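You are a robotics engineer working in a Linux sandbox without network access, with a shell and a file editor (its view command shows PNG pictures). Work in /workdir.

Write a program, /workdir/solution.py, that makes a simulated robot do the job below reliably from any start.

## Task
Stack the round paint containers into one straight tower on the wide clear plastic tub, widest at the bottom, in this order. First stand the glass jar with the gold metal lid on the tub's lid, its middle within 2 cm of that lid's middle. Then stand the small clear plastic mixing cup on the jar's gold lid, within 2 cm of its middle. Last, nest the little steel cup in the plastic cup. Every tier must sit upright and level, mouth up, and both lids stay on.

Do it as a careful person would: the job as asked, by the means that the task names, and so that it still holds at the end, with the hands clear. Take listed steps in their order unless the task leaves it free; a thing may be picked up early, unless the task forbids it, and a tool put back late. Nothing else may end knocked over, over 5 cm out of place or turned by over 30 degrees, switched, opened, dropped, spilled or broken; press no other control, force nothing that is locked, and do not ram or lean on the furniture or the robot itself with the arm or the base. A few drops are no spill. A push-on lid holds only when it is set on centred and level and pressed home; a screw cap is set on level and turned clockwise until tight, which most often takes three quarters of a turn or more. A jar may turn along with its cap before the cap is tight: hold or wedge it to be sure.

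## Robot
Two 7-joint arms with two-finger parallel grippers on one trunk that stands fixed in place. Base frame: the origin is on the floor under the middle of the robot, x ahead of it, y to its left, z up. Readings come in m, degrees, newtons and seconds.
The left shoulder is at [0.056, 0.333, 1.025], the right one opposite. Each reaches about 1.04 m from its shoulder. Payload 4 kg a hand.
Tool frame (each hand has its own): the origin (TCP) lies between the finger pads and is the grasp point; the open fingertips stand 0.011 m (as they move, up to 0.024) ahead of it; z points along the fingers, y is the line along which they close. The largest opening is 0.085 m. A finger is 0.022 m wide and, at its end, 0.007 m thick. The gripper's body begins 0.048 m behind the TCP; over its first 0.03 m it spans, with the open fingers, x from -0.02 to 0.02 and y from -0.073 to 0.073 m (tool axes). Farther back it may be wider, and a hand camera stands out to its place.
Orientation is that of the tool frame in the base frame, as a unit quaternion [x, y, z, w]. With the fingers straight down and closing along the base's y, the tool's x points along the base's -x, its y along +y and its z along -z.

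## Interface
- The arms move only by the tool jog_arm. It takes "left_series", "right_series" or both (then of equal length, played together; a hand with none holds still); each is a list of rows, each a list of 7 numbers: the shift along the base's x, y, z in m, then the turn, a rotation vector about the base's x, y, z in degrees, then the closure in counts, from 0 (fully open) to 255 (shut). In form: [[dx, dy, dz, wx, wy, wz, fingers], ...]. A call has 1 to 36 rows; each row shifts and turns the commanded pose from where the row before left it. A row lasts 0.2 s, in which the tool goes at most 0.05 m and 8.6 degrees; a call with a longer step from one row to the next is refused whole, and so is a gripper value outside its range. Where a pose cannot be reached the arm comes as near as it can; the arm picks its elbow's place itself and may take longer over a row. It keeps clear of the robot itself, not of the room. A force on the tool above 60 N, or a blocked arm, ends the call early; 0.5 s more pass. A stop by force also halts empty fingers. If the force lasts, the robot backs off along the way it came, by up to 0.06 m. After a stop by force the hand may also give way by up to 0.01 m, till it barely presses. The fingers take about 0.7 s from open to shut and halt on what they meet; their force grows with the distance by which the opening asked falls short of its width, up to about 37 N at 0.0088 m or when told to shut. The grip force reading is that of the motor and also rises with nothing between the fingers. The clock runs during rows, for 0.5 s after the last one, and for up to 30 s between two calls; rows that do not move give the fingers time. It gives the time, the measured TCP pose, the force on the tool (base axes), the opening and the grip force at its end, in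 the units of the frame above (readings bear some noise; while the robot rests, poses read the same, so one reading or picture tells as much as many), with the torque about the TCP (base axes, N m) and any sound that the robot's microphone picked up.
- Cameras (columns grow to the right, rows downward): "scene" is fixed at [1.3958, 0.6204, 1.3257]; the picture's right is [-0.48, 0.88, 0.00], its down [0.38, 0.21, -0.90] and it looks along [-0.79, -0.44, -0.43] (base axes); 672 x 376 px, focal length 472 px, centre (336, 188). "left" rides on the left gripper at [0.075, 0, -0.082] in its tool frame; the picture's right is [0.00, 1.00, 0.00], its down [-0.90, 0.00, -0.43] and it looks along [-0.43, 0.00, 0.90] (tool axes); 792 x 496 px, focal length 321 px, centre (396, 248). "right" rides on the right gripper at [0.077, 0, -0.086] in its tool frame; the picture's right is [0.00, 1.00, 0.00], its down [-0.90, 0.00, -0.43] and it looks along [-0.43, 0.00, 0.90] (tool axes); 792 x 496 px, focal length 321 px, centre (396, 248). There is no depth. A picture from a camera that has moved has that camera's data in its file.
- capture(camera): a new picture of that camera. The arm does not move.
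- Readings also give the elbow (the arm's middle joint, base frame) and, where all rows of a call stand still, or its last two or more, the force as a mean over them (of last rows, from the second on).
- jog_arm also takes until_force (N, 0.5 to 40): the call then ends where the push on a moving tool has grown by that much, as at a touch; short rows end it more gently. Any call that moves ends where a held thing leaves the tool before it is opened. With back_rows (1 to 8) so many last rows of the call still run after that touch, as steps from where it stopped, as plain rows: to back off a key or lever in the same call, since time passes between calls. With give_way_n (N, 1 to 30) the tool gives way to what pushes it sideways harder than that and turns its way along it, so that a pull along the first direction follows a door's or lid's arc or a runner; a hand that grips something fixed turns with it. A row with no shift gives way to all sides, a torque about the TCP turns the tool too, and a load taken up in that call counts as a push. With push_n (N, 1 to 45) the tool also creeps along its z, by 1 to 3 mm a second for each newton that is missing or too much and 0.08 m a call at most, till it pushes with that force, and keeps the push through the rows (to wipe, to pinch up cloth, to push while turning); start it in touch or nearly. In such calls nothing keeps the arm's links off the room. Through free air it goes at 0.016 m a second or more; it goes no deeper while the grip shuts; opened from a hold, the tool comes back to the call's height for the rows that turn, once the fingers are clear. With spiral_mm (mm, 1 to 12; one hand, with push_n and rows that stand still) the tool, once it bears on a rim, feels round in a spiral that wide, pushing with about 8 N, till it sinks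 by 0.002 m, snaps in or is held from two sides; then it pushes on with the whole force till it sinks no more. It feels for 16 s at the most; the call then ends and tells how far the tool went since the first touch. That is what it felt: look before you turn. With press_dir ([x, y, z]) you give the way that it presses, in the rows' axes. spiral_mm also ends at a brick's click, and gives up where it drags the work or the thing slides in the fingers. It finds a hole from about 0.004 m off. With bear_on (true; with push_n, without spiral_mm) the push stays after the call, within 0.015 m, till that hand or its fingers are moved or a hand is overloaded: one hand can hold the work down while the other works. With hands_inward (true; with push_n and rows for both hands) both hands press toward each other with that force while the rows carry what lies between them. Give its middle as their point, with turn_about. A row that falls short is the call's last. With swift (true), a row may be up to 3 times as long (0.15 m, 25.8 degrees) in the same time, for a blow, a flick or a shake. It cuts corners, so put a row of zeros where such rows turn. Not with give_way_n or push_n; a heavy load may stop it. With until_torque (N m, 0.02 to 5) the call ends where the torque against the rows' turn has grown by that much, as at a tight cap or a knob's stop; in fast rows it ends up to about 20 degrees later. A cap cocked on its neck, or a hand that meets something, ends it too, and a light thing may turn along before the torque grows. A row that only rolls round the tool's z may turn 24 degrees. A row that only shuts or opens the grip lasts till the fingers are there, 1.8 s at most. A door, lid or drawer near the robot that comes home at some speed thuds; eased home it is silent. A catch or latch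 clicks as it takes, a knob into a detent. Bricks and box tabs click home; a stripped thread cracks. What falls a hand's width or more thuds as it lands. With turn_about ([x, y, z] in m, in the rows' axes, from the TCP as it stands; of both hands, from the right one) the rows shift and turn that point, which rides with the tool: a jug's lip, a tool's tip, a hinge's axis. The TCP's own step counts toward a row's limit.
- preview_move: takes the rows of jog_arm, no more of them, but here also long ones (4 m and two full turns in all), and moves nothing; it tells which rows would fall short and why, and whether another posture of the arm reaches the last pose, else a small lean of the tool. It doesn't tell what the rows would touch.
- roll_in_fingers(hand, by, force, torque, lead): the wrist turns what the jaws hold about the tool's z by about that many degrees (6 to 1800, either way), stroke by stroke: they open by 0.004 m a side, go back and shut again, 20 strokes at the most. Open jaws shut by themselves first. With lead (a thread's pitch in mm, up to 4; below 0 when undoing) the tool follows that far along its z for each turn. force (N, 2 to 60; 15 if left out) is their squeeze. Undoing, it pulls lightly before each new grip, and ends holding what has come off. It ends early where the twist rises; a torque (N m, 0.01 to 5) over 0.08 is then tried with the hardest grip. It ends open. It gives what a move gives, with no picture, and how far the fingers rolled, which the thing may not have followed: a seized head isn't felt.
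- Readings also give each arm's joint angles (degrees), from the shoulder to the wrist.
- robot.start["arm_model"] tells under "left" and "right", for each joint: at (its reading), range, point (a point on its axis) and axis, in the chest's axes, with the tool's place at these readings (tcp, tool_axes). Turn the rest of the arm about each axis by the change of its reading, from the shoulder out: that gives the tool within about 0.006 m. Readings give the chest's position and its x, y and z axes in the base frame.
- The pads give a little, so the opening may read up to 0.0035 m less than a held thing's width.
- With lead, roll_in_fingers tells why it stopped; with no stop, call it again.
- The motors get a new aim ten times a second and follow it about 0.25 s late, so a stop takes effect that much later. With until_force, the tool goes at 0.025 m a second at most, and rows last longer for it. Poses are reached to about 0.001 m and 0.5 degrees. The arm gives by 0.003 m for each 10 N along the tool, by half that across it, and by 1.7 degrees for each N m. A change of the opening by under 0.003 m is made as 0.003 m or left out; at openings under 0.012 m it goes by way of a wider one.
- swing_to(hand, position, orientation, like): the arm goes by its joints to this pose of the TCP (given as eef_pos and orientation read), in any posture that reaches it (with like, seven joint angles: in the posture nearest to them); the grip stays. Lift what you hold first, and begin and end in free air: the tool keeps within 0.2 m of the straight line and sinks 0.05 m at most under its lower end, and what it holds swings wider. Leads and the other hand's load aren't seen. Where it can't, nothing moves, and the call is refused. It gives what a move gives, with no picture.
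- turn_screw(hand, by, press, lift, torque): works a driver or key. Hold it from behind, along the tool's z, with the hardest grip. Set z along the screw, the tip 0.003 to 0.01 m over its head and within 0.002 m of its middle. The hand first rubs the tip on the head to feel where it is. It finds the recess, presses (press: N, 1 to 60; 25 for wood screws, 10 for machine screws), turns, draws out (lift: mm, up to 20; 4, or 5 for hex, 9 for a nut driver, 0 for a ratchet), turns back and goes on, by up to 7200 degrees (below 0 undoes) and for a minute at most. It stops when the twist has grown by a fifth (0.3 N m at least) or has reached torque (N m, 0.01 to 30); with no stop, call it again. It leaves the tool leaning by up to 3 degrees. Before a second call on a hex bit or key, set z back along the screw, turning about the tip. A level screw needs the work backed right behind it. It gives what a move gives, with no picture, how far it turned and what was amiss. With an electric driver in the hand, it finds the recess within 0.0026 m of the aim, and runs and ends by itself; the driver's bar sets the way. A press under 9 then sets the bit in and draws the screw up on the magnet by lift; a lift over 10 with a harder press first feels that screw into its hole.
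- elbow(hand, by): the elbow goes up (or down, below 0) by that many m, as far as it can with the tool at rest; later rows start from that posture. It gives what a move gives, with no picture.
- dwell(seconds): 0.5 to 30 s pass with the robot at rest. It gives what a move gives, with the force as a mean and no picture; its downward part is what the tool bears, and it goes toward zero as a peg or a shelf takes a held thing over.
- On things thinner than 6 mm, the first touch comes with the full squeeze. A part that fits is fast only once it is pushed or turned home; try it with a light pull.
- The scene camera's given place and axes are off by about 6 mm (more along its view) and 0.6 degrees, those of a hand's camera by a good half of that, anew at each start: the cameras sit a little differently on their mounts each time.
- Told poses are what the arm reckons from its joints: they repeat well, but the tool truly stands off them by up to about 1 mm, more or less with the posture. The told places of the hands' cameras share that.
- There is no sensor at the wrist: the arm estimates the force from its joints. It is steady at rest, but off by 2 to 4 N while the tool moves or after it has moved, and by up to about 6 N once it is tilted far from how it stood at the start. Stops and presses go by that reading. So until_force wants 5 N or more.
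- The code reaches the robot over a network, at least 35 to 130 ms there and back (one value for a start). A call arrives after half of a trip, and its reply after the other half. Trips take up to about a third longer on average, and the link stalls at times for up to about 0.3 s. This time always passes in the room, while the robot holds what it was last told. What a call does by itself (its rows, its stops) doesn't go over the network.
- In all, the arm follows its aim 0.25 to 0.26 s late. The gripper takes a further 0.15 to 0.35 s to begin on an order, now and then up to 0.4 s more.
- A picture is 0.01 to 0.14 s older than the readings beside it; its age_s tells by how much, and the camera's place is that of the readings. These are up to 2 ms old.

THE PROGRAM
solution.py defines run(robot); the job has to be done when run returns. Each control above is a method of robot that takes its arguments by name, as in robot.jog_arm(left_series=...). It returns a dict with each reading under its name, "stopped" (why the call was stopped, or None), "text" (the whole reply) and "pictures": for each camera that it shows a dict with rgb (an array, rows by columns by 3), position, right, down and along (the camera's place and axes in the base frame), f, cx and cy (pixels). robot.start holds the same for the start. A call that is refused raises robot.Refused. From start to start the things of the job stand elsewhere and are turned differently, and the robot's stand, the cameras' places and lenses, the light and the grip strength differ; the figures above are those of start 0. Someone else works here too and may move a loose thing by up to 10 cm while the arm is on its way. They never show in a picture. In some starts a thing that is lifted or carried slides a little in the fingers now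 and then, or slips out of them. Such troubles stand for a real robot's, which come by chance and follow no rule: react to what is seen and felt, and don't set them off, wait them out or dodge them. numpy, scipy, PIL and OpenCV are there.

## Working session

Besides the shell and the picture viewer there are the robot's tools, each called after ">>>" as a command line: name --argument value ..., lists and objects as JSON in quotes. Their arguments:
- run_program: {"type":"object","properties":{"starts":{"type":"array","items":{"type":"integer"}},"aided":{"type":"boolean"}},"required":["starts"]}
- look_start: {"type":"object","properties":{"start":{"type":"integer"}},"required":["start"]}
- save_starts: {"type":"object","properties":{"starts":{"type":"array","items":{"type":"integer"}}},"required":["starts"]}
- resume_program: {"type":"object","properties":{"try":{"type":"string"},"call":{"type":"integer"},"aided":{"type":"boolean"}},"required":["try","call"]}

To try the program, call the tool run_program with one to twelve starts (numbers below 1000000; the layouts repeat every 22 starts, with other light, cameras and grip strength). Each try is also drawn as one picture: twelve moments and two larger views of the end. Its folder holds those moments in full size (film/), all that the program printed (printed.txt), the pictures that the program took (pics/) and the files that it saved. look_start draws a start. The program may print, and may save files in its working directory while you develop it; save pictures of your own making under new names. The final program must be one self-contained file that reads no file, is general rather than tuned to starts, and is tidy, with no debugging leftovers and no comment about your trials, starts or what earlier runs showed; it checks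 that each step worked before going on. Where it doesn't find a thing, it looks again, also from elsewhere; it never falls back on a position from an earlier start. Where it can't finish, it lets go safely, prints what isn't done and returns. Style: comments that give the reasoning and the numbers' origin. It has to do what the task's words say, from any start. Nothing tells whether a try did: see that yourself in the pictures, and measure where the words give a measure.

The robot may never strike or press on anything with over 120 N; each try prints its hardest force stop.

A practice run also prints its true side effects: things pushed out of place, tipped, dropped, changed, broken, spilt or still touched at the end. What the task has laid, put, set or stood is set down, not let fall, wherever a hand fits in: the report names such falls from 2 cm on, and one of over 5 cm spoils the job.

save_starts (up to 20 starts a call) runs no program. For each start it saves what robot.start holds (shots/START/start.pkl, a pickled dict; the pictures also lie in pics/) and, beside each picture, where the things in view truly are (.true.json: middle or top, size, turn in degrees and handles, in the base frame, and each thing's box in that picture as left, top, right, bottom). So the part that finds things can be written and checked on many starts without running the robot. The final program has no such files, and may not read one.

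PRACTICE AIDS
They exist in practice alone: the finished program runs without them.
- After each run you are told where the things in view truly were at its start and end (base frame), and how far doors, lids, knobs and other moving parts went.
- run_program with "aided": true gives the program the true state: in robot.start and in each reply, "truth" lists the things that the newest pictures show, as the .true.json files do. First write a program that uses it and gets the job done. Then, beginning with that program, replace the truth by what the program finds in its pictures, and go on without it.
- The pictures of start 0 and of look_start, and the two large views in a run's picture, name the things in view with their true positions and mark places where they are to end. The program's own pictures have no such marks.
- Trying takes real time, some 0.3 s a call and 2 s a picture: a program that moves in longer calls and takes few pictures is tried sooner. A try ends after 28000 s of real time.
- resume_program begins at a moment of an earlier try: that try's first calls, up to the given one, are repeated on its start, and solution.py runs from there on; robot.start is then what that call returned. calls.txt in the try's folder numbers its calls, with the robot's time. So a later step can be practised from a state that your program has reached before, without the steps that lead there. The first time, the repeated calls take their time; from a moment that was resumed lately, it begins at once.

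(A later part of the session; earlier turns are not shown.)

```bash
cd /workdir; cat dev/p4_job.py
```

```text
# ---------------------------------------------------------------------------------- the job

# Survey poses of the left hand (x, y, z, yaw, tilt), mirrored for the right one. They cover
# AREA from 0.4 m up, and their different headings are what reveals the cameras' mounts.
SURVEY = ((0.60, 0.32, 1.10, 35, 30), (0.75, 0.20, 1.10, 0, 40),
          (0.65, 0.14, 1.10, -35, 45), (0.51, 0.16, 1.13, 0, 12))


class Job:
    def __init__(self, robot):
        self.arms = [Arm(robot, "left"), Arm(robot, "right")]
        self.rim = dict.fromkeys((TUB, JAR, CUP, STEEL, POT))  # last seen middles of the rims
        self.clutter = []
        self.first_views = []
        self.shifts = [0.0, 0.06, -0.06, 0.15] * 2  # of the viewpoints, for each further survey
        self.tried = Counter()  # grasps used so far: another try should take another one
        self.load = None

    # ------------------------------------------------------------------ what stands where

    def due(self, kind):
        """Its Lie in the finished tower."""
        return Lie(self.rim[BELOW[kind]] + kind.rise * UP)

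    def stacked(self, kind):
        """Whether it was last seen on the tier below, safely inside the 2 cm allowed."""
        rim, below = self.rim[kind], self.rim[BELOW[kind]]
        return (rim is not None and below is not None and apart(rim, below) < 0.013
                and abs(rim[2] - below[2] - kind.rise) < 0.008)

    def remaining(self):
        return list(itertools.dropwhile(self.stacked, BELOW))

    def lost(self, kinds):
        return [kind for kind in kinds if self.rim[kind] is None]

    def survey(self, shift=0.0):
        """Pictures of the whole bench, by hand; shift moves the viewpoints for a new search."""
        views = []
        for arm in self.arms:
            views.append([])
            arm.tag = 'survey'  # dev
            for x, y, z, yaw, tilt in SURVEY:
                tool = tool_axes(yaw * arm.side, tilt)
                arm.move(arm.raised((x, (y + shift) * arm.side), tool, z), tool)
                views[-1].append(arm.look())
            arm.tag = ''  # dev
            arm.move(*arm.rest)
        return views

    def locate(self, views, kinds, least):
        """Find these kinds upright in survey pictures: on the tier below, else on the bench."""
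        for kind in kinds:
            below = self.rim.get(BELOW.get(kind))
            rim = None
            if below is not None:
                rim = self.seen_on(views, kind, below)
            if rim is None:
                rim = seek_rim(views, kind, AREA, BENCH + kind.height, least)
            self.rim[kind] = rim
            log('LOCATE', kind.name, rim)  # dev

    def seen_on(self, views, kind, below):
        """Its rim's middle if it stands on the tier below, whose colour then shows round it."""
        peaks = rim_peaks(views, kind, around(below, 0.03), below[2] + kind.rise, 0.001, CLEAR_RIM)
        if peaks and (kind is not STEEL or colour_fits(views, kind, peaks[0][1])):
            return peaks[0][1]
        return None

    def prepare(self):
        # The hand that is farther out has the free way, and it then makes room for the other.
        for arm in sorted(self.arms, key=lambda arm: -arm.pos[1] * arm.side):
            arm.unfold()
        views = self.survey()
        for arm, mount in zip(self.arms, fit_mounts(views)):
            arm.mount = mount
            log('MOUNT', mount)  # dev
        self.first_views = sum(views, [])
        self.locate(self.first_views, self.rim, FAINT_RIM)
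        found = [rim for rim in self.rim.values() if rim is not None]
        self.clutter = dark_clutter(self.first_views, found) if found else []
        log('CLUTTER', len(self.clutter), np.array(self.clutter)[::8, :2].round(2) if self.clutter else '')  # dev

    def search(self, kinds):
        """Look over the bench again, each time from other places, for what is not accounted for."""
        if not self.shifts:
            raise Stuck("cannot find the " + " and the ".join(kind.name for kind in kinds))
        for arm in self.arms:
            self.withdraw(arm)
        views = sum(self.survey(self.shifts.pop(0)), [])
        self.locate(views, kinds, CLEAR_RIM)
        # A jar on its side can pass for a faint upright rim, so those are tried last.
        lie = seek_fallen_jar(views, self.first_views) if JAR in self.lost(kinds) else None
        if lie:
            print("the jar has fallen over")
            self.pick_up_fallen_jar(lie, bare_spots(views))
        else:
            self.locate(views, self.lost(kinds), FAINT_RIM)

    def look(self, arm):
        """A picture in which what the hand holds is marked as hiding the view."""
        view = arm.look()
        if self.load:
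            kind, rim = self.load.kind, self.load_rim()
            view.screens.append(np.vstack([rim + (kind.radius + 0.001) * circle(24),
                                           rim + kind.foot * circle(24) - kind.height * UP]))
        return view

    def sight(self, arm, kind):
        """Measure its rim again. If it is not where it was, someone moved it: look round."""
        was, (start, tool) = self.rim[kind], arm.aim
        view = self.look(arm)
        rim = measure_rim(view, kind, was)
        # It goes 0.1 m at most, but may then be behind the fingers: draw back, and to the sides.
        for aside in (None, 0.0, 0.09, -0.09):
            if rim is not None:
                break
            if aside is not None:
                height = max(start[2], self.travel_height(tool))
                arm.move(arm.raised(arm.aim[0], tool, height))
                arm.move(arm.raised(start - 0.13 * ahead(tool) + aside * tool[:, 1], tool, height))
                view = self.look(arm)
            rough = seek_rim([view], kind, around(was, 0.13), was[2], FAINT_RIM)
            rim = None if rough is None else measure_rim(view, kind, rough)
        self.rim[kind] = rim
        if rim is None:
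            raise Setback(f"the {kind.name} is not where it was seen")
        return apart(rim, was)

    # ------------------------------------------------------------------ choosing the grasp

    def best_hold(self, arm, kind, lie, tilt):
        """The roomiest and easiest Hold on it at this tilt; its cost is infinite with none."""
        rim, yaw = lie
        known = [(*other[:2], k.radius, other[2]) for k, other in self.rim.items()
                 if other is not None and k is not kind
                 and not (apart(other, rim) < k.radius and other[2] < rim[2] + 0.01)]
        columns = np.array([(*rim[:2], 1.0, BENCH)] + known + self.clutter)  # the bench first
        certainty = np.r_[0, np.ones(len(known)), np.full(len(self.clutter), 0.2)]
        straight = np.degrees(np.arctan2(*(rim - arm.shoulder)[1::-1]))
        if yaw is None:
            frame, most_turn = [heading(straight), heading(straight + 90), UP], 71
        else:  # on its side it dictates the wrist's turn, so more of that is allowed
            frame, most_turn = [-UP, heading(yaw + 90), heading(yaw)], 130
        holds = [Hold(np.inf, None, None, tilt)]
        for spin in range(-180, 180, 10):  # about its axis
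            tool = np.column_stack(frame) @ tool_axes(spin, tilt)
            turn = np.degrees(np.arccos(np.clip(ahead(tool) @ heading(straight), -1, 1)))
            pos = rim - tool @ rim_in_tool(kind, tilt)
            hover = pos + 0.06 * UP
            spans = [arm.stretch(p, tool) for p in (pos, hover)]
            if (turn > most_turn or min(spans) < 0.29 or max(spans) > 0.727
                    or pos[2] - fingers_under_tcp(tool, kind.gape) < BENCH + 0.005):
                continue
            way_in = (hover + arm.raised(pos, tool, max(hover[2], BENCH + 0.3))) / 2
            gaps = np.minimum(*(arm.clearance(p, tool, kind.gape, columns) for p in (pos, way_in)))
            crowding = certainty * (np.maximum(0.04 - gaps, 0) / 0.014) ** 3
            strain = (3.2 * (turn / most_turn) ** 2 + 20 * tool[2, 1] ** 2
                      + (max(max(spans) - 0.66, 0) / 0.04) ** 2)
            if gaps[0] > 0.002:
                holds.append(Hold(strain + crowding.max(), pos, tool, tilt))
        return min(holds, key=lambda hold: hold.cost)

    def plan(self, kind):
        """The arm and Hold for taking it. The tilt must suit the tower too; the yaw may change."""
        lies = Lie(self.rim[kind]), self.due(kind)
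        options = []
        for arm, tilt in itertools.product(self.arms, range(20, 66, 5)):
            taking, placing = (self.best_hold(arm, kind, lie, tilt) for lie in lies)
            # Near a tilt of 30 degrees the camera looks straight down.
            options.append((taking.cost + placing.cost + ((tilt - 30) / 15) ** 2
                            + self.tried[kind, arm, tilt], arm, taking))
        cost, arm, hold = min(options, key=lambda option: option[0])
        if not np.isfinite(cost):
            raise Stuck(f"the {kind.name} or the tower is out of reach")
        log('PLAN', kind.name, cost, arm.name, hold.tilt, np.degrees(np.arctan2(*ahead(hold.tool)[1::-1])))  # dev
        self.tried[kind, arm, hold.tilt] += 1
        return arm, hold

    def plan_fallen_jar(self, lie, spots):
        """The arm, the Hold on the lying jar, and the Lie and Hold with which to put it down.

        Fingers that come from the side of its lid can stand it up. Where the arms cannot reach
        round that far, it is first laid down again in a way that lets them.
        """
        front = min((spot[0] for spot in spots), default=0)

        def detour(spot):  # glass is best handled near by, but a hand's length from the edge
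            return 3 * apart(spot, lie.rim) + 10 * max(front + 0.12 - spot[0], 0)

        spots = sorted(spots, key=detour)[:16]
        goals = [(0, Lie(spot + JAR.height * UP)) for spot in spots]
        for spot, yaw in itertools.product(spots, (-90, -45, 0, 45, 90)):
            goal = lying(spot + JAR.radius * UP, yaw)
            later = min(self.best_hold(arm, JAR, goal, 50).cost for arm in self.arms)
            goals.append((15 + later, goal))  # a second pick weighs like a hand 5 mm from a thing
        options = []
        for arm, tilt in itertools.product(self.arms, range(-150, 151, 10)):
            taking = self.best_hold(arm, JAR, lie, tilt)
            for later, goal in goals:
                if np.isfinite(taking.cost + later):
                    laying = self.best_hold(arm, JAR, goal, tilt)
                    cost = (taking.cost + laying.cost + later + detour(goal.rim)
                            + self.tried[JAR, arm, tilt])
                    if np.isfinite(cost):
                        options.append((cost, arm, taking, goal, laying))
        for cost, arm, taking, goal, laying in sorted(options, key=lambda option: option[0])[:300]:
            high = [(arm.raised(hold.pos, hold.tool, self.travel_height(hold.tool) + 0.08),
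                     hold.tool) for hold in (taking, laying)]
            if arm.can_follow([high[0], (taking.pos, taking.tool), *high,
                               (laying.pos, laying.tool), high[1], arm.rest]):
                self.tried[JAR, arm, taking.tilt] += 1
                log('PLANF', cost, arm.name, taking.tilt, taking.cost, taking.tool[:, 2], *lie, '->', *goal, laying.cost, laying.tool[:, 2], len(options))  # dev
                return arm, taking, goal, laying
            log('  no path', cost, arm.name, taking.tilt, *goal)  # dev
        raise Stuck("the fallen jar is out of reach")

    # ------------------------------------------------------------------ getting about

    def load_rim(self):
        return self.load.arm.pos + self.load.arm.tool @ self.load.rim

    def travel_height(self, tool):
        """TCP height at which the hand and its load pass 0.03 m over everything."""
        top = max([BENCH + 0.135] + [rim[2] for kind, rim in self.rim.items() if rim is not None
                                     and not (self.load and kind is self.load.kind)])
        hang = (hand_balls(0.085) @ (*-tool[2], 1)).max()
        if self.load:
            hang = max(hang, self.load.kind.height - (tool @ self.load.rim)[2])
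        return top + 0.03 + hang

    def travel(self, arm, pos, tool):
        """Up, across over everything, and down to a pose."""
        height = max(self.travel_height(arm.aim[1]), self.travel_height(tool))
        if arm.aim[0][2] < height - 0.005:
            arm.move(arm.raised(*arm.aim, height), step=0.025)
        if pos[2] < height - 0.005:
            arm.move(arm.raised(pos, tool, height), tool)
        arm.move(pos, tool)

    def withdraw(self, arm):
        """Take the hand to its resting place, and unwind the arm if need be."""
        try:
            if apart(arm.pos, arm.rest[0]) > 0.01:
                self.travel(arm, *arm.rest)
        except Setback:
            # A joint at its stop bars the straight way. A swing may sink 0.05 m, so rise first.
            arm.move(arm.raised(*arm.aim, self.travel_height(arm.aim[1]) + 0.05))
            arm.unfold()
        if arm.wound_up():
            arm.unfold()

    # ------------------------------------------------------------------ taking and placing

    def approach(self, arm, kind, hold):
        """Bring the open fingers round it, looking three times. False if it was moved meanwhile."""
        tool, offset = hold.tool, hold.pos - self.rim[kind]
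        clear = fingers_under_tcp(tool, kind.gape) - offset[2]  # the tips are then at rim height
        arm.open_to(kind.gape)
        self.travel(arm, self.rim[kind] + offset + (clear + 0.04) * UP, tool)
        for height in (0.04, 0.012):
            before = arm.aim[0]
            if self.sight(arm, kind) > 0.008 or np.linalg.norm(arm.aim[0] - before) > 0.001:
                return False
            if height > 0.02:
                arm.move(self.rim[kind] + offset + (clear + 0.012) * UP, step=0.015)
        pos = self.rim[kind] + offset
        arm.move(pos + (clear + 0.006) * UP)
        if arm.move(pos, step=0.005, touch=7):
            arm.move(arm.pos + 0.04 * UP)
            return False
        arm.settle(pos, 0.0007 if kind is STEEL else 0.0015)
        rim = measure_rim(arm.look(), kind, self.rim[kind], reach=0.006, least=FAINT_RIM)
        if rim is None or apart(rim, self.rim[kind]) > 0.003:
            arm.move(pos + (clear + 0.04) * UP, step=0.015)
            return False
        return True

    def grip(self, arm, kind, lie):
        """Close the fingers on it, which centres it between the pads, and lift it a little."""
        arm.open_to(kind.squeeze)
        self.load = Load(arm, kind, (lie.rim - arm.pos) @ arm.tool * (1, 0, 1), lie, arm.aim[1])
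        if not -0.007 < arm.opening - 2 * kind.radius < 0.003:
            raise Setback(f"the fingers closed to {arm.opening:.3f} m on the {kind.name}")
        arm.move(arm.aim[0] + 0.03 * UP, step=0.012)

    def check_load(self):
        """Measure how it lies in the fingers now; tell how far it has slid down since last time."""
        arm, kind, expected = self.load.arm, self.load.kind, self.load_rim()
        rim = measure_rim(arm.look(), kind, expected, sunk=np.arange(-0.004, 0.041, 0.002))
        if rim is None or arm.opening < kind.squeeze + 0.002:
            raise Setback(f"the {kind.name} is not in the fingers as it should be")
        self.load = self.load._replace(rim=(rim - arm.pos) @ arm.tool)
        return expected[2] - rim[2]

    def take(self, kind):
        for _ in range(4):
            arm, hold = self.plan(kind)
            for other in self.arms:
                if other is not arm or other.wound_up():
                    self.withdraw(other)
            if self.approach(arm, kind, hold):
                break
        else:
            raise Setback(f"the fingers did not get round the {kind.name}")
        self.grip(arm, kind, Lie(self.rim[kind]))
        if self.check_load() > 0.005:
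            raise Setback(f"the {kind.name} slid in the fingers")
        return arm, hold.tilt

    def set_down(self, lie):
        """Lower the load till it rests that way, and let go."""
        arm, kind = self.load.arm, self.load.kind
        pos = lie.rim - arm.tool @ self.load.rim
        arm.settle(np.array([*pos[:2], arm.aim[0][2]]), 0.0015)
        # By touch all the way, as it may have slid. At 1 mm a row, the 0.25 s by which the stop
        # is late adds only 4 N. The arm gives, so the touch shows up to 6 mm late.
        borne = arm.move(pos - 0.012 * UP, step=0.001, touch=5)
        if not borne and lie.rim[2] > BENCH + kind.height + 0.01:
            raise Setback(f"nothing bears the {kind.name} where the tower was seen")
        self.release(lie)

    def nest(self, mouth):
        """Lower the steel cup into the plastic one till the fingertips are just over its rim."""
        arm = self.load.arm
        pos = mouth - arm.tool @ self.load.rim
        # 1.5 mm allow for the arm's error in height: touching fingers would drag the light cup.
        pos[2] = mouth[2] + fingers_under_tcp(arm.aim[1], arm.opening) + 0.0015
        arm.move(pos + 0.018 * UP, step=0.012)
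        arm.settle(pos + 0.018 * UP, 0.001)
        arm.move(pos + 0.002 * UP, step=0.004)
        arm.settle(pos + 0.002 * UP, 0.0008)
        arm.move(pos, step=0.001)
        arm.settle(pos, 0.0004)
        log('NEST err', (arm.pos - pos) * 1000); arm.look()  # dev
        arm.open_to(arm.opening + 0.001)  # barely open, the pads keep it level as it sinks
        self.release(Lie(mouth))

    def release(self, lie):
        """Open the fingers and lift them clear of what they held."""
        arm, kind = self.load.arm, self.load.kind
        self.rim[kind] = lie.rim if lie.yaw is None else None
        arm.open_to(kind.gape)
        self.load = None
        clear = lie.rim[2] + fingers_under_tcp(arm.tool, kind.gape) + 0.03
        arm.move(arm.aim[0] + max(clear - arm.pos[2], 0.02) * UP, step=0.012)

    def viewpoint(self, tool):
        """Where to stop short of the tower, so that the camera sees its top past the load."""
        arm, kind = self.load.arm, self.load.kind
        over = self.rim[BELOW[kind]] + (kind.height + 0.015) * UP - tool @ self.load.rim
        # The jar hides 0.09 m of the view all round. So far back it could hang beyond the
        # bench's edge, so it waits beside the tub, on the side that is farther from that edge.
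        back, aside = {JAR: (0.045, 0.125), CUP: (0.07, 0.0), STEEL: (0.05, 0.0)}[kind]
        # Leaning past 30 degrees takes the camera back, and the load then hides more ahead.
        back += 1.5 * kind.height * max(np.hypot(*tool[:2, 2]) - 0.5, 0)
        stops = [over - back * ahead(tool) + side * aside * tool[:, 1] for side in (1, -1)]
        stop = min(stops, key=lambda p: (any(apart(p, c) < 0.1 for c in self.clutter), -p[0]))
        return arm.raised(stop, tool, stop[2])

    def place(self, arm, kind, tilt):
        below = BELOW[kind]
        for _ in range(4):
            tool = self.best_hold(arm, kind, self.due(kind), tilt).tool
            if tool is None:
                raise Setback(f"the {below.name} is now out of this grasp's reach")
            stop = self.viewpoint(tool)
            self.travel(arm, stop, tool)
            if self.sight(arm, below) < 0.02 and np.linalg.norm(arm.aim[0] - stop) < 0.001:
                break
        else:
            raise Setback(f"the {below.name} does not stay where it was seen")
        self.check_load()
        over = self.rim[below] + (kind.height + 0.015) * UP - arm.tool @ self.load.rim
        if over[2] > arm.aim[0][2] + 0.004:  # it has slid down: first make up for that
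            arm.move(np.array([*arm.aim[0][:2], over[2]]))
        arm.move(over, step=0.02)
        if kind is STEEL:
            self.nest(self.rim[below])
        else:
            self.set_down(self.due(kind))

    def inspect(self, arm, kind):
        """Look at the new top of the tower: it must show at the height and place that is due."""
        below = BELOW[kind]
        view = arm.look()
        self.rim[kind] = measure_rim(view, kind, self.due(kind).rim, reach=0.02)
        if kind is STEEL:
            self.rim[CUP] = measure_rim(view, CUP, self.rim[CUP], reach=0.02)
        log('RESULT', kind.name, self.rim[kind], self.rim[below])  # dev
        if not self.stacked(kind):
            raise Setback(f"the {kind.name} does not stand on the {below.name} as it should")

    # ------------------------------------------------------------------ when things go wrong

    def pick_up_fallen_jar(self, lie, spots):
        """Take the lying jar and stand it on a bare spot, or lay it there more handily."""
        arm, taking, goal, laying = self.plan_fallen_jar(lie, spots)
        arm.open_to(JAR.gape)
        self.travel(arm, taking.pos + 0.085 * UP, taking.tool)
        seen = lie
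        if taking.tool[2, 0] > -0.55:  # else the camera is underneath, and only touch can tell
            score, seen = fit_outline(edge_maps([arm.look()], 1.5), lie)
            log('SEEN', score, *seen, ((seen.rim - lie.rim) * 1000).round(1))  # dev
            if score < 0.08:  # one view makes about half the score of a survey
                raise Setback("the fallen jar is not where it was seen")
        turn = Rotation.from_euler("z", seen.yaw - lie.yaw, degrees=True).as_matrix()
        pos = seen.rim + turn @ (taking.pos - lie.rim)
        arm.move(pos + 0.065 * UP, turn @ taking.tool)
        if arm.move(pos, step=0.005, touch=7):
            raise Setback("the fingers did not get round the fallen jar")
        self.grip(arm, JAR, seen)
        self.travel(arm, goal.rim + 0.025 * UP - laying.tool @ self.load.rim, laying.tool)
        self.set_down(goal)
        self.withdraw(arm)

    def recover(self):
        """After a setback: put back whatever is still held, and get the hands out of the way."""
        load = self.load
        if load and load.arm.opening > load.kind.squeeze + 0.002:
            if apart(load.source.rim, self.load_rim()) > 0.02:
                over = load.source.rim + 0.045 * UP - load.source_tool @ load.rim
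                self.travel(load.arm, over, load.source_tool)
            self.set_down(load.source)
        elif load:
            self.rim[load.kind] = self.load = None
        for arm in self.arms:
            self.withdraw(arm)
            arm.open_to(0.085)

    def advance(self):
        """Do the next step: find what is needed for it, or else put the next tier on."""
        kind = self.remaining()[0]
        lost = self.lost(k for k in self.rim if k in (TUB, BELOW[kind], kind))
        if lost:
            self.search(lost)
        else:
            arm, tilt = self.take(kind)
            self.place(arm, kind, tilt)
            self.inspect(arm, kind)

    def build(self):
        self.prepare()
        failed = False
        for _ in range(20):  # three steps at best; a fall costs up to four more
            if not self.remaining():
                return
            try:
                if failed:
                    self.recover()
                failed = False
                self.advance()
            except Setback as setback:
                print(f"{setback}; trying again")
                log('SETBACK', setback)  # dev
                failed = True
        if self.remaining():
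            raise Stuck("too many tries went wrong")


def run(robot):
    job = Job(robot)
    try:
        job.build()
    except (Setback, Stuck, robot.Refused) as trouble:
        print(f"stopping: {trouble}")
    try:
        job.recover()
    except (Setback, robot.Refused) as trouble:
        print(f"could not withdraw: {trouble}")
    for kind in job.remaining():
        print(f"not done: the {kind.name} is not on the {BELOW[kind].name}")
    print([(t['name'][:7], t['tilt']) for t in robot.capture(camera='scene').get('truth') or [] if 'mixing' in t['name']])  # dev
```

```bash
cd /workdir; cat runs/034_start47/printed.txt | cut -c1-300; echo; grep -n -E "SETBACK|RESULT|PLAN|LOCATE" runs/034_start47/log.txt | cut -c1-200; echo ------; cat runs/034_start240/printed.txt | cut -c1-300; grep -n -E "SETBACK|RESULT|PLAN|LOCATE" runs/034_start240/log.txt | cut -c1-200
```

```text
the jar slid in the fingers at [[0.809, -0.238, 0.903]] yaw [7]
the jar does not stand on the tub as it should at [] yaw []
[('plastic', 0), ('small s', 0)]

27:LOCATE tub [0.7172, -0.0015, 0.888]
30:LOCATE jar [0.8085, -0.2385, 0.903]
33:LOCATE plastic cup [0.5959, 0.1012, 0.842]
37:LOCATE steel cup [0.6747, -0.1019, 0.821]
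40:LOCATE paint pot [0.8407, -0.0915, 0.83]
42:PLAN jar 0.0 right 30 7.1574
66:PLAN jar 0.1111 right 35 7.1196
98:RESULT jar [0.7376, 0.0039, 0.991] [0.7183, -0.0033, 0.888]
103:PLAN jar 0.0 left 30 -25.7706
133:RESULT jar [0.7197, 0.0006, 0.991] [0.7191, -0.0003, 0.888]
------
the jar slid in the fingers at [[0.559, -0.275, 0.905]] yaw [-50]
the jar does not stand on the tub as it should at [] yaw []
[('plastic', 0), ('small s', 0)]
27:LOCATE tub [0.5532, 0.0481, 0.888]
30:LOCATE jar [0.5594, -0.274, 0.903]
33:LOCATE plastic cup [0.7738, 0.1717, 0.842]
37:LOCATE steel cup [0.8166, 0.0264, 0.821]
40:LOCATE paint pot [0.7419, -0.0412, 0.83]
42:PLAN jar 0.0 left 30 -50.3286
71:PLAN jar 0.0 right 30 6.6306
102:RESULT jar [0.568, 0.0541, 0.991] [0.5534, 0.047, 0.888]
107:PLAN jar 0.1111 right 35 37.0926
137:RESULT jar [0.5541, 0.0469, 0.991] [0.5533, 0.0468, 0.888]
```

```bash
cd /workdir; cat dev/p2_vision.py; cat dev/x_jaronly.py
```

```text
# ---------------------------------------------------------------------------------- seeing

class View:
    """A hand camera's picture, with the camera's place and the hand's state at that time."""

    def __init__(self, picture, tcp, tool, opening, mount):
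        self.rgb = picture["rgb"].astype(np.float32)
        self.f = picture["f"]
        self.centre = np.array([picture["cx"], picture["cy"]]) - 0.5  # pixel middles are whole
        self.told_pos = np.array(picture["position"])
        self.told_axes = np.column_stack([picture[k] for k in ("right", "down", "along")])
        self.tcp, self.tool, self.opening = tcp, tool, opening
        self.screens = []  # outlines of further things that hide the view
        self.remount(mount)

    def remount(self, mount):
        """Correct the told camera pose by a shift and a rotation vector in its own axes."""
        self.pos = self.told_pos + self.told_axes @ mount[:3]
        self.axes = self.told_axes @ Rotation.from_rotvec(mount[3:]).as_matrix()

    def project(self, points):
        seen = (points - self.pos) @ self.axes
        return self.centre + self.f * seen[..., :2] / np.maximum(seen[..., 2:], 1e-3)

    def on_plane(self, pixels, z):
        flat = (pixels - self.centre) / self.f
        ray = flat @ self.axes[:, :2].T + self.axes[:, 2]
        return self.pos + ray * (z - self.pos[2]) / ray[..., 2:]

    def steepness(self, points):
        """Cosine of the angle between straight down and the line of sight."""
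        return (self.pos[2] - points[..., 2]) / np.linalg.norm(points - self.pos, axis=-1)

    def trust(self, points):
        """Weight of this view: full from above, none beyond 57 degrees."""
        return np.clip(2 * self.steepness(points) ** 2 - 0.6, 0, 1)

    def sample(self, image, points):
        """What a map of this picture holds where the points show; zero beyond its border."""
        return cv2.remap(image, self.project(points).astype(np.float32), None, cv2.INTER_LINEAR)

    def colours(self, points, image=None):
        pixels = self.project(points).astype(np.float32)
        return cv2.remap(self.rgb if image is None else image, pixels, None, cv2.INTER_LINEAR,
                         borderMode=cv2.BORDER_REPLICATE)

    def free(self, level):
        """A mask of the pixels where neither the hand nor what it holds hides this height."""
        half, tip = self.opening / 2, tip_ahead(self.opening)
        boxes = [((-0.012, 0.012), (half - 0.0005, half + 0.009), (tip - 0.04, tip + 0.001)),
                 ((-0.015, 0.015), (half + 0.004, half + 0.017), (tip - 0.06, tip - 0.012)),
                 ((-0.02, 0.02), (half + 0.003, half + 0.034), (-0.07, tip - 0.042)),
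                 ((-0.02, 0.021), (0, 0.075), (-0.078, -0.056))]  # pad, finger, links, palm
        outlines = list(self.screens)
        for (x, y, z), side in itertools.product(boxes, (1, -1)):
            box = list(itertools.product(np.linspace(*x, 9), y, np.linspace(*z, 13)))
            outlines.append(self.tcp + np.multiply(box, (1, side, 1)) @ self.tool.T)
        free = np.ones(self.rgb.shape[:2], np.float32)
        for outline in outlines:
            over = outline[outline[:, 2] > level - 0.003]  # what is lower hides nothing
            if len(over) > 2:
                hull = cv2.convexHull(np.round(self.project(over)).astype(np.int32))
                cv2.fillConvexPoly(free, hull, 0)
        return free

    def visible(self, points):
        return self.sample(self.free(points[..., 2].min()), points) > 0.99


def grid(box, z, step):
    x, y = np.meshgrid(np.arange(*box[:2], step), np.arange(*box[2:], step), indexing="ij")
    return np.dstack([x, y, np.full_like(x, z)])


def shrink(mask, size):
    return cv2.erode(mask.astype(np.uint8), np.ones((size, size), np.uint8))


def vertex(before, at, after):
    """Where the parabola through three samples peaks, in steps from the middle one."""
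    return 0.5 * (before - after) / min(before - 2 * at + after, -1e-9)


def between_cells(score, i, j):
    """The shift from cell i, j to the true top of the peak there."""
    return np.array([vertex(*score[i - 1:i + 2, j]), vertex(*score[i, j - 1:j + 2]), 0.0])


def bench_matches(views):
    """Specks and print on the bench that two views share, as (view, pixels, view, pixels)."""
    step, half = 0.001, 12  # patches of 25 mm, sought 12 mm round: thrice the cameras' error
    points = grid(AREA, BENCH, step)
    maps = []
    for view in views:
        grey = np.log(view.colours(points).sum(2) + 30)
        detail = cv2.GaussianBlur(grey, (0, 0), 1.2) - cv2.GaussianBlur(grey, (0, 0), 6)
        usable = np.zeros(grey.shape, bool)
        usable[1:-1, 1:-1] = (view.visible(points) & (view.steepness(points) > 0.63))[1:-1, 1:-1]
        maps.append((view, detail, shrink(usable, 4 * half + 3)))
    matches = []
    for (one, a, in_a), (other, b, in_b) in itertools.combinations(maps, 2):
        corners = cv2.goodFeaturesToTrack(a, 60, 0.005, 20, mask=in_a & in_b, blockSize=7)
        pairs = []
        for j, i in [] if corners is None else corners[:, 0].astype(int):
            fit = cv2.matchTemplate(
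                b[i - 2 * half:i + 2 * half + 1, j - 2 * half:j + 2 * half + 1],
                a[i - half:i + half + 1, j - half:j + half + 1], cv2.TM_CCOEFF_NORMED)
            best = np.unravel_index(fit.argmax(), fit.shape)
            if fit[best] > 0.8 and 0 < min(best) and max(best) < 2 * half:
                shift = np.array([best[0] - half, best[1] - half, 0]) + between_cells(fit, *best)
                pairs.append((points[i, j], points[i, j] + step * shift))
        if pairs:
            here, there = np.swapaxes(pairs, 0, 1)
            matches.append((one, one.project(here), other, other.project(there)))
    return matches


def pad_matches(views):
    """Points on the edges of the finger pads and where one hand's pictures truly show them."""
    view = views[0]
    # In the mean of the pictures the fingers stay sharp while the background blurs.
    grey = np.log(np.mean([v.rgb.sum(2) for v in views], axis=0) + 30)
    grey = cv2.GaussianBlur(grey, (0, 0), 1.0)
    y, z = view.opening / 2, tip_ahead(view.opening)
    # From, to, and the way to the lighter side: the pale strip's long and back edges, and the
    # dark rubber's lower and front edges. The rubber is 1.3 mm thick and 37.5 mm long.
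    edges = [((0.011, y + 0.0013, z - 0.035), (0.011, y + 0.0013, z - 0.004), (0, 1, 0)),
             ((0.011, y + 0.002, z - 0.0375), (0.011, y + 0.006, z - 0.0375), (0, 0, 2)),
             ((-0.011, y, z - 0.034), (-0.011, y, z - 0.006), (0, -1, 0)),
             ((-0.006, y, z), (0.006, y, z), (0, -1, 0))]
    sides = np.array([[(np.linspace(a, b, 8) + off * np.array(lighter)) * (1, side, 1)
                       for a, b, lighter in edges for side in (1, -1)]
                      for off in (0.0003, -0.0003)])
    sides = view.tcp + sides.reshape(2, -1, 3) @ view.tool.T
    best = np.zeros(3)
    for step in (0.0005, 0.0001):
        shifts = best + step * np.mgrid[-9:10, -9:10, -9:10].reshape(3, -1).T
        light, dark = (view.colours(side + shifts[:, None], grey) for side in sides)
        best = shifts[np.tanh(3 * (light - dark)).sum(1).argmax()]
    points = sides.mean(0)[::4]
    return view, points, view.project(points + best)


def fit_mounts(views_by_hand):
    """How each camera truly sits: nesting has 2 mm of play, the told places are 4 mm off.

    All views must agree on the bench's marks, and each must show its fingers where they are.
    """
    bench = bench_matches(sum(views_by_hand, []))
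    pads = []
    spread = np.tile([0.004, 0.004, 0.007, 0.007, 0.007, 0.007], (2, 1))  # likely errors: m, rad

    def misfit(x):
        for mount, views in zip(x.reshape(2, 6) * spread, views_by_hand):
            for view in views:
                view.remount(mount)
        parts = [(a.on_plane(p, BENCH) - b.on_plane(q, BENCH))[:, :2] / 0.0004
                 for a, p, b, q in bench]
        parts += [(view.project(points) - pixels) / 0.1 for view, points, pixels in pads]
        return np.concatenate([part.ravel() for part in parts] + [x])

    x = least_squares(misfit, np.zeros(12), loss="soft_l1").x
    misfit(x)  # the bench alone brings the pads near enough to be found
    pads += [pad_matches(views) for views in views_by_hand]
    x = least_squares(misfit, x, loss="soft_l1").x
    misfit(x)
    return x.reshape(2, 6) * spread


def edge_directions(rgb, shown):
    """Cosine and sine of each edge's doubled angle (either side may be the lighter one).

    Edges count by their direction, hardly by their strength, so faint plastic does as well as
    metal. Grain is damped, and so are the flanks of a strong edge, which keeps peaks sharp.
    """
    gx, gy = np.gradient(cv2.GaussianBlur(np.log(rgb + 25), (0, 0), 1.0), axis=(0, 1))
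    energy = (gx * gx + gy * gy).sum(2)
    floor = np.maximum(4 * np.median(energy[shown > 0]) + 1e-9,
                       0.7 * cv2.dilate(energy, np.ones((5, 5), np.uint8)))
    weight = 1.7 * shown / (energy + floor)
    return weight * (gx * gx - gy * gy).sum(2), weight * 2 * (gx * gy).sum(2)


def rim_scores(views, kind, points, step):
    """For each point of a level grid: how well the pictures show this rim round it.

    A ring that lies flat on the bench falls apart between the views.
    """
    reach = int(max(kind.edges) / step) + 3
    x, y = np.mgrid[-reach:reach + 1, -reach:reach + 1]
    ring = sum(np.exp(-(np.hypot(x, y) - radius / step) ** 2) for radius in kind.edges)
    ring, angle = ring / ring.sum(), 2 * np.arctan2(y, x)

    def round_ring(image, kernel):
        return cv2.filter2D(image, -1, kernel.astype(np.float32), borderType=cv2.BORDER_CONSTANT)

    votes, seen = np.zeros((2,) + points.shape[:2])
    for view in views:
        shown = shrink(view.visible(points), 5).astype(np.float32)
        if shown.sum() < 50:
            continue
        cos, sin = edge_directions(view.colours(points), shown)
        trust = view.trust(points)
        votes += trust * (round_ring(cos, ring * np.cos(angle))
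                          + round_ring(sin, ring * np.sin(angle)))
        seen += trust * round_ring(shown, ring)
    return np.where(seen > 0.25, votes / (seen + 0.2), 0)  # a short arc proves little


def rim_peaks(views, kind, box, z, step, least):
    """(score, middle) of the rims at height z within the box, the best first."""
    pad = kind.radius + 4 * step
    points = grid(np.add(box, (-pad, pad, -pad, pad)), z, step)
    score = rim_scores(views, kind, points, step)
    tops = (score == ndimage.maximum_filter(score, int(kind.radius / step))) & (score > least)
    found = [(score[i, j], points[i, j] + step * between_cells(score, i, j))
             for i, j in np.argwhere(tops)
             if box[0] < points[i, j, 0] < box[1] and box[2] < points[i, j, 1] < box[3]]
    return sorted(found, key=lambda peak: -peak[0])


def around(point, reach):
    return point[0] - reach, point[0] + reach, point[1] - reach, point[1] + reach


def colour_fits(views, kind, middle):
    """Whether the inside of this rim differs from its surroundings as that kind's does."""
    radii = kind.radius * np.array([0.3, 0.5, 0.7, 0.85, 1.4, 1.7])
    points = middle + radii[:, None, None] * circle(24)
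    tints = []
    for view in views:
        shown, colour = view.visible(points), np.log(view.colours(points) + 5)
        if shown[:4].mean() > 0.4 and shown[4:].mean() > 0.2 and view.steepness(middle) > 0.6:
            red, green, blue = (colour[:4][shown[:4]] - np.median(colour[4:][shown[4:]], 0)).T
            tints.append((np.median(green), np.percentile(red - green, 90),
                          np.median(blue - green)))
    if tints: log('      tint', kind.name, middle, np.median(tints, 0).round(2))  # dev
    return bool(tints) and all(low < tint < high for tint, (low, high)
                               in zip(np.median(tints, 0), COLOUR[kind]))


def seek_rim(views, kind, box, z, least):
    """The middle of the best rim in the box that has the right colour too, or None."""
    for _, middle in rim_peaks(views, kind, box, z, 0.0015, least)[:8]:
        log('    peak', kind.name, _, middle)  # dev
        if colour_fits(views, kind, middle):
            return middle
    return None


def measure_rim(view, kind, near, reach=0.012, sunk=(0.0,), least=0.33):
    """The exact middle of a rim expected near a point, or None.

    With several depths in sunk, the rim's apparent size picks the one by which it is lower.
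    """
    fits = []
    for depth in sunk:
        fits += rim_peaks([view], kind, around(near, reach), near[2] - depth,
                          kind.radius / 45, 0.2)[:1]
    score, middle = max(fits, key=lambda fit: fit[0], default=(0, None))
    log('    rim', kind.name, score, middle, '' if middle is None else ((middle - near) * 1000).round(1))  # dev
    return middle if score > least else None


def edge_maps(views, blur):
    """Each view with its edge directions and its free pixels, blurred to forgive that much."""
    maps = []
    for view in views:
        free = view.free(BENCH)
        layers = np.dstack([*edge_directions(view.rgb, free), free]).astype(np.float32)
        maps.append((view, cv2.GaussianBlur(layers, (0, 0), blur)))
    return maps


def outline_scores(maps, middles, yaw):
    """For each of the middles: how well the pictures show the jar lying there, lid toward yaw."""
    axis = heading(yaw)
    rims = (middles + JAR.height / 2 * axis)[:, None]
    spokes = circle(12) @ np.array([heading(yaw + 90), UP, axis])
    # Each part as its points from the rim's middle and the directions along it there: the lid's
    # two edges and the foot, and per view the two flanks of the glass, from 0.028 m under the rim.
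    rings = [(radius * spokes - depth * axis, np.cross(axis, spokes))
             for depth, radius in ((0.0005, 0.0342), (0.012, 0.0342), (0.100, 0.035))]
    wall = np.linspace(0.028, 0.095, 6)[:, None] * axis
    votes, seen = np.zeros((2, 5, len(middles)))
    for view, layers in maps:
        trust = view.trust(middles) * view.sample(layers, middles[:, None])[:, 0, 2]
        use = np.flatnonzero(trust > 0.1)
        if len(use) == 0:
            continue
        out = np.cross(axis, rims[use] - view.pos)
        out *= JAR.radius / np.linalg.norm(out, axis=2, keepdims=True)
        for part, (offsets, along) in enumerate(rings + [(out - wall, axis), (-out - wall, axis)]):
            points = rims[use] + offsets
            cos, sin, free = view.sample(layers, points).T
            du, dv = (view.project(points + 0.001 * along) - view.project(points)).T
            fit = (cos * (du * du - dv * dv) - sin * 2 * du * dv) / (du * du + dv * dv + 1e-18)
            votes[part, use] += trust[use] * fit.mean(0)
            seen[part, use] += trust[use] * free.mean(0)
    scores = votes / (seen + 0.3)
    return scores.mean(0) - 0.5 * scores.std(0)  # a straight edge fits one part, the jar all


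def lying(middle, yaw):
    return Lie(middle + JAR.height / 2 * heading(yaw), yaw)


def middle_of(lie):
    return lie.rim - JAR.height / 2 * heading(lie.yaw)


def fit_outline(maps, lie):
    """(score, lie) of the jar's best fit within 0.016 m and 10 degrees of the given lie."""
    middle, yaw = middle_of(lie), lie.yaw
    for step, angle in ((0.0024, 4), (0.0008, 1.3)):
        near = middle + step * np.mgrid[-5:6, -5:6, 0:1].reshape(3, -1).T
        yaws = yaw + angle * np.arange(-2, 3)
        scores = np.array([outline_scores(maps, near, turned) for turned in yaws])
        i, j = np.unravel_index(scores.argmax(), scores.shape)
        middle, yaw = near[j], yaws[i]
    return scores.max(), lying(middle, yaw)


def lid_end_is_gold(views, lie):
    """The jar's outline fits end for end too, but its lid is the yellower end, by about 0.45."""
    arc = circle(36)[4:15] @ np.array([heading(lie.yaw + 90), UP, heading(lie.yaw)])  # the top
    ends = np.array([lie.rim + JAR.edges[0] * arc - depth * heading(lie.yaw)
                     for depth in (0.006, 0.097)])
    colours = [np.log(view.colours(ends) + 5) for view in views if view.visible(ends).all()]
    bluer = [(foot - lid) @ (0, -1, 1) for lid, foot in colours]
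    return bool(bluer) and np.median(bluer) > 0.25


def seek_fallen_jar(views, earlier):
    """How the jar lies on the bench, or None. What the earlier views show as well is clutter."""
    coarse, fine, old = edge_maps(views, 2.0), edge_maps(views, 0.8), edge_maps(earlier, 0.8)
    points, yaws = grid(AREA, BENCH + JAR.radius, 0.006), np.arange(0, 360, 15)
    parts = np.array_split(points.reshape(-1, 3), 4)  # remap takes 32767 rows at most
    rough = np.concatenate([outline_scores(coarse, part, yaw) for yaw in yaws for part in parts])
    rough = rough.reshape(len(yaws), *points.shape[:2])
    tops = np.argwhere(rough == ndimage.maximum_filter(rough, (5, 7, 7), mode="wrap"))
    best = 0.15, None  # the jar gains 0.2 or more, shadows and chance up to 0.13
    for k, i, j in sorted(tops, key=lambda top: -rough[tuple(top)])[:60]:
        score, lie = fit_outline(fine, lying(points[i, j], yaws[k]))
        gain = score - max(outline_scores(old, middle_of(lie)[None], lie.yaw)[0], 0)
        if gain > 0.1: log('    fallen', 'jar', score, gain, middle_of(lie), lie.yaw, 90, lid_end_is_gold(views, lie))  # dev
        if gain > best[0] and lid_end_is_gold(views, lie):
            best = gain, lie
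    return best[1]


def bare_spots(views):
    """Points 0.08 m apart that have 0.06 m of bare bench all round them."""
    step = 0.004
    points = grid(AREA, BENCH, step)
    busy, seen = np.zeros((2,) + points.shape[:2])
    for view in views:
        colour = cv2.GaussianBlur(np.log(view.colours(points) + 25), (0, 0), 1.0)
        trust = shrink(view.visible(points), 7) * view.trust(points)
        busy += trust * np.linalg.norm(np.gradient(colour, axis=(0, 1)), axis=(0, 3))
        seen += trust
    # The bench is the largest plain region (its grain makes 0.01); its edge cuts off the floor.
    labels, _ = ndimage.label(ndimage.binary_opening(busy < 0.03 * seen, np.ones((5, 5))))
    bench = labels == np.bincount(labels[labels > 0]).argmax()
    bench = ndimage.binary_closing(bench, np.ones((7, 7)))  # specks of paint do not matter
    roomy = ndimage.distance_transform_edt(bench) * step > 0.06
    spots = []
    for point in points[roomy]:
        if all(apart(point, spot) > 0.08 for spot in spots):
            spots.append(point)
    return spots


def dark_clutter(views, containers):
    """Columns (x, y, radius, top) on solid dark patches, such as the airbrush stand's foot.

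    Paper, tape and sticks are pale and flat. A dark thing's height does not show from above,
    so it is given that of the stand, the tallest thing near the containers.
    """
    step = 0.004
    points = grid(AREA, BENCH, step)
    lightest = np.zeros(points.shape[:2])
    for view in views:
        grey = view.colours(points).sum(2)
        shown = view.visible(points) & (view.steepness(points) > 0.55)
        lightest = np.maximum(lightest, shown * grey / np.percentile(grey[shown], 70))
    dark = ndimage.binary_opening((lightest > 0) & (lightest < 0.55), np.ones((9, 9)))
    dark &= points[..., 0] > min(rim[0] for rim in containers)  # nearer lie the floor and the base
    labels, _ = ndimage.label(dark)
    columns = []
    for label, (rows, cols) in enumerate(ndimage.find_objects(labels), 1):
        if max(rows.stop - rows.start, cols.stop - cols.start) * step < 0.2:  # else floor or print
            columns += [(x, y, 0.005, BENCH + 0.135)
                        for x, y, _ in points[::4, ::4][labels[::4, ::4] == label]
                        if all(apart((x, y), rim) > 0.06 for rim in containers)]
    return columns



# practice only: stop once the jar is stacked, or as soon as it has fallen, and report how it lies
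def build(job):
    job.prepare()
    for _ in range(6):
        if job.stacked(JAR): return
        try:
            job.advance()
        except Setback as e:
            print(str(e)[:60], 'at', [a.pos.round(3).tolist() for a in job.arms if a.closure], 'yaw', [round(np.degrees(np.arctan2(*ahead(a.tool)[1::-1]))) for a in job.arms if a.closure])
            job.recover()
            if job.rim[JAR] is None: return
Job.build = build
Job.remaining = lambda job: [] if job.stacked(JAR) else [JAR]
```

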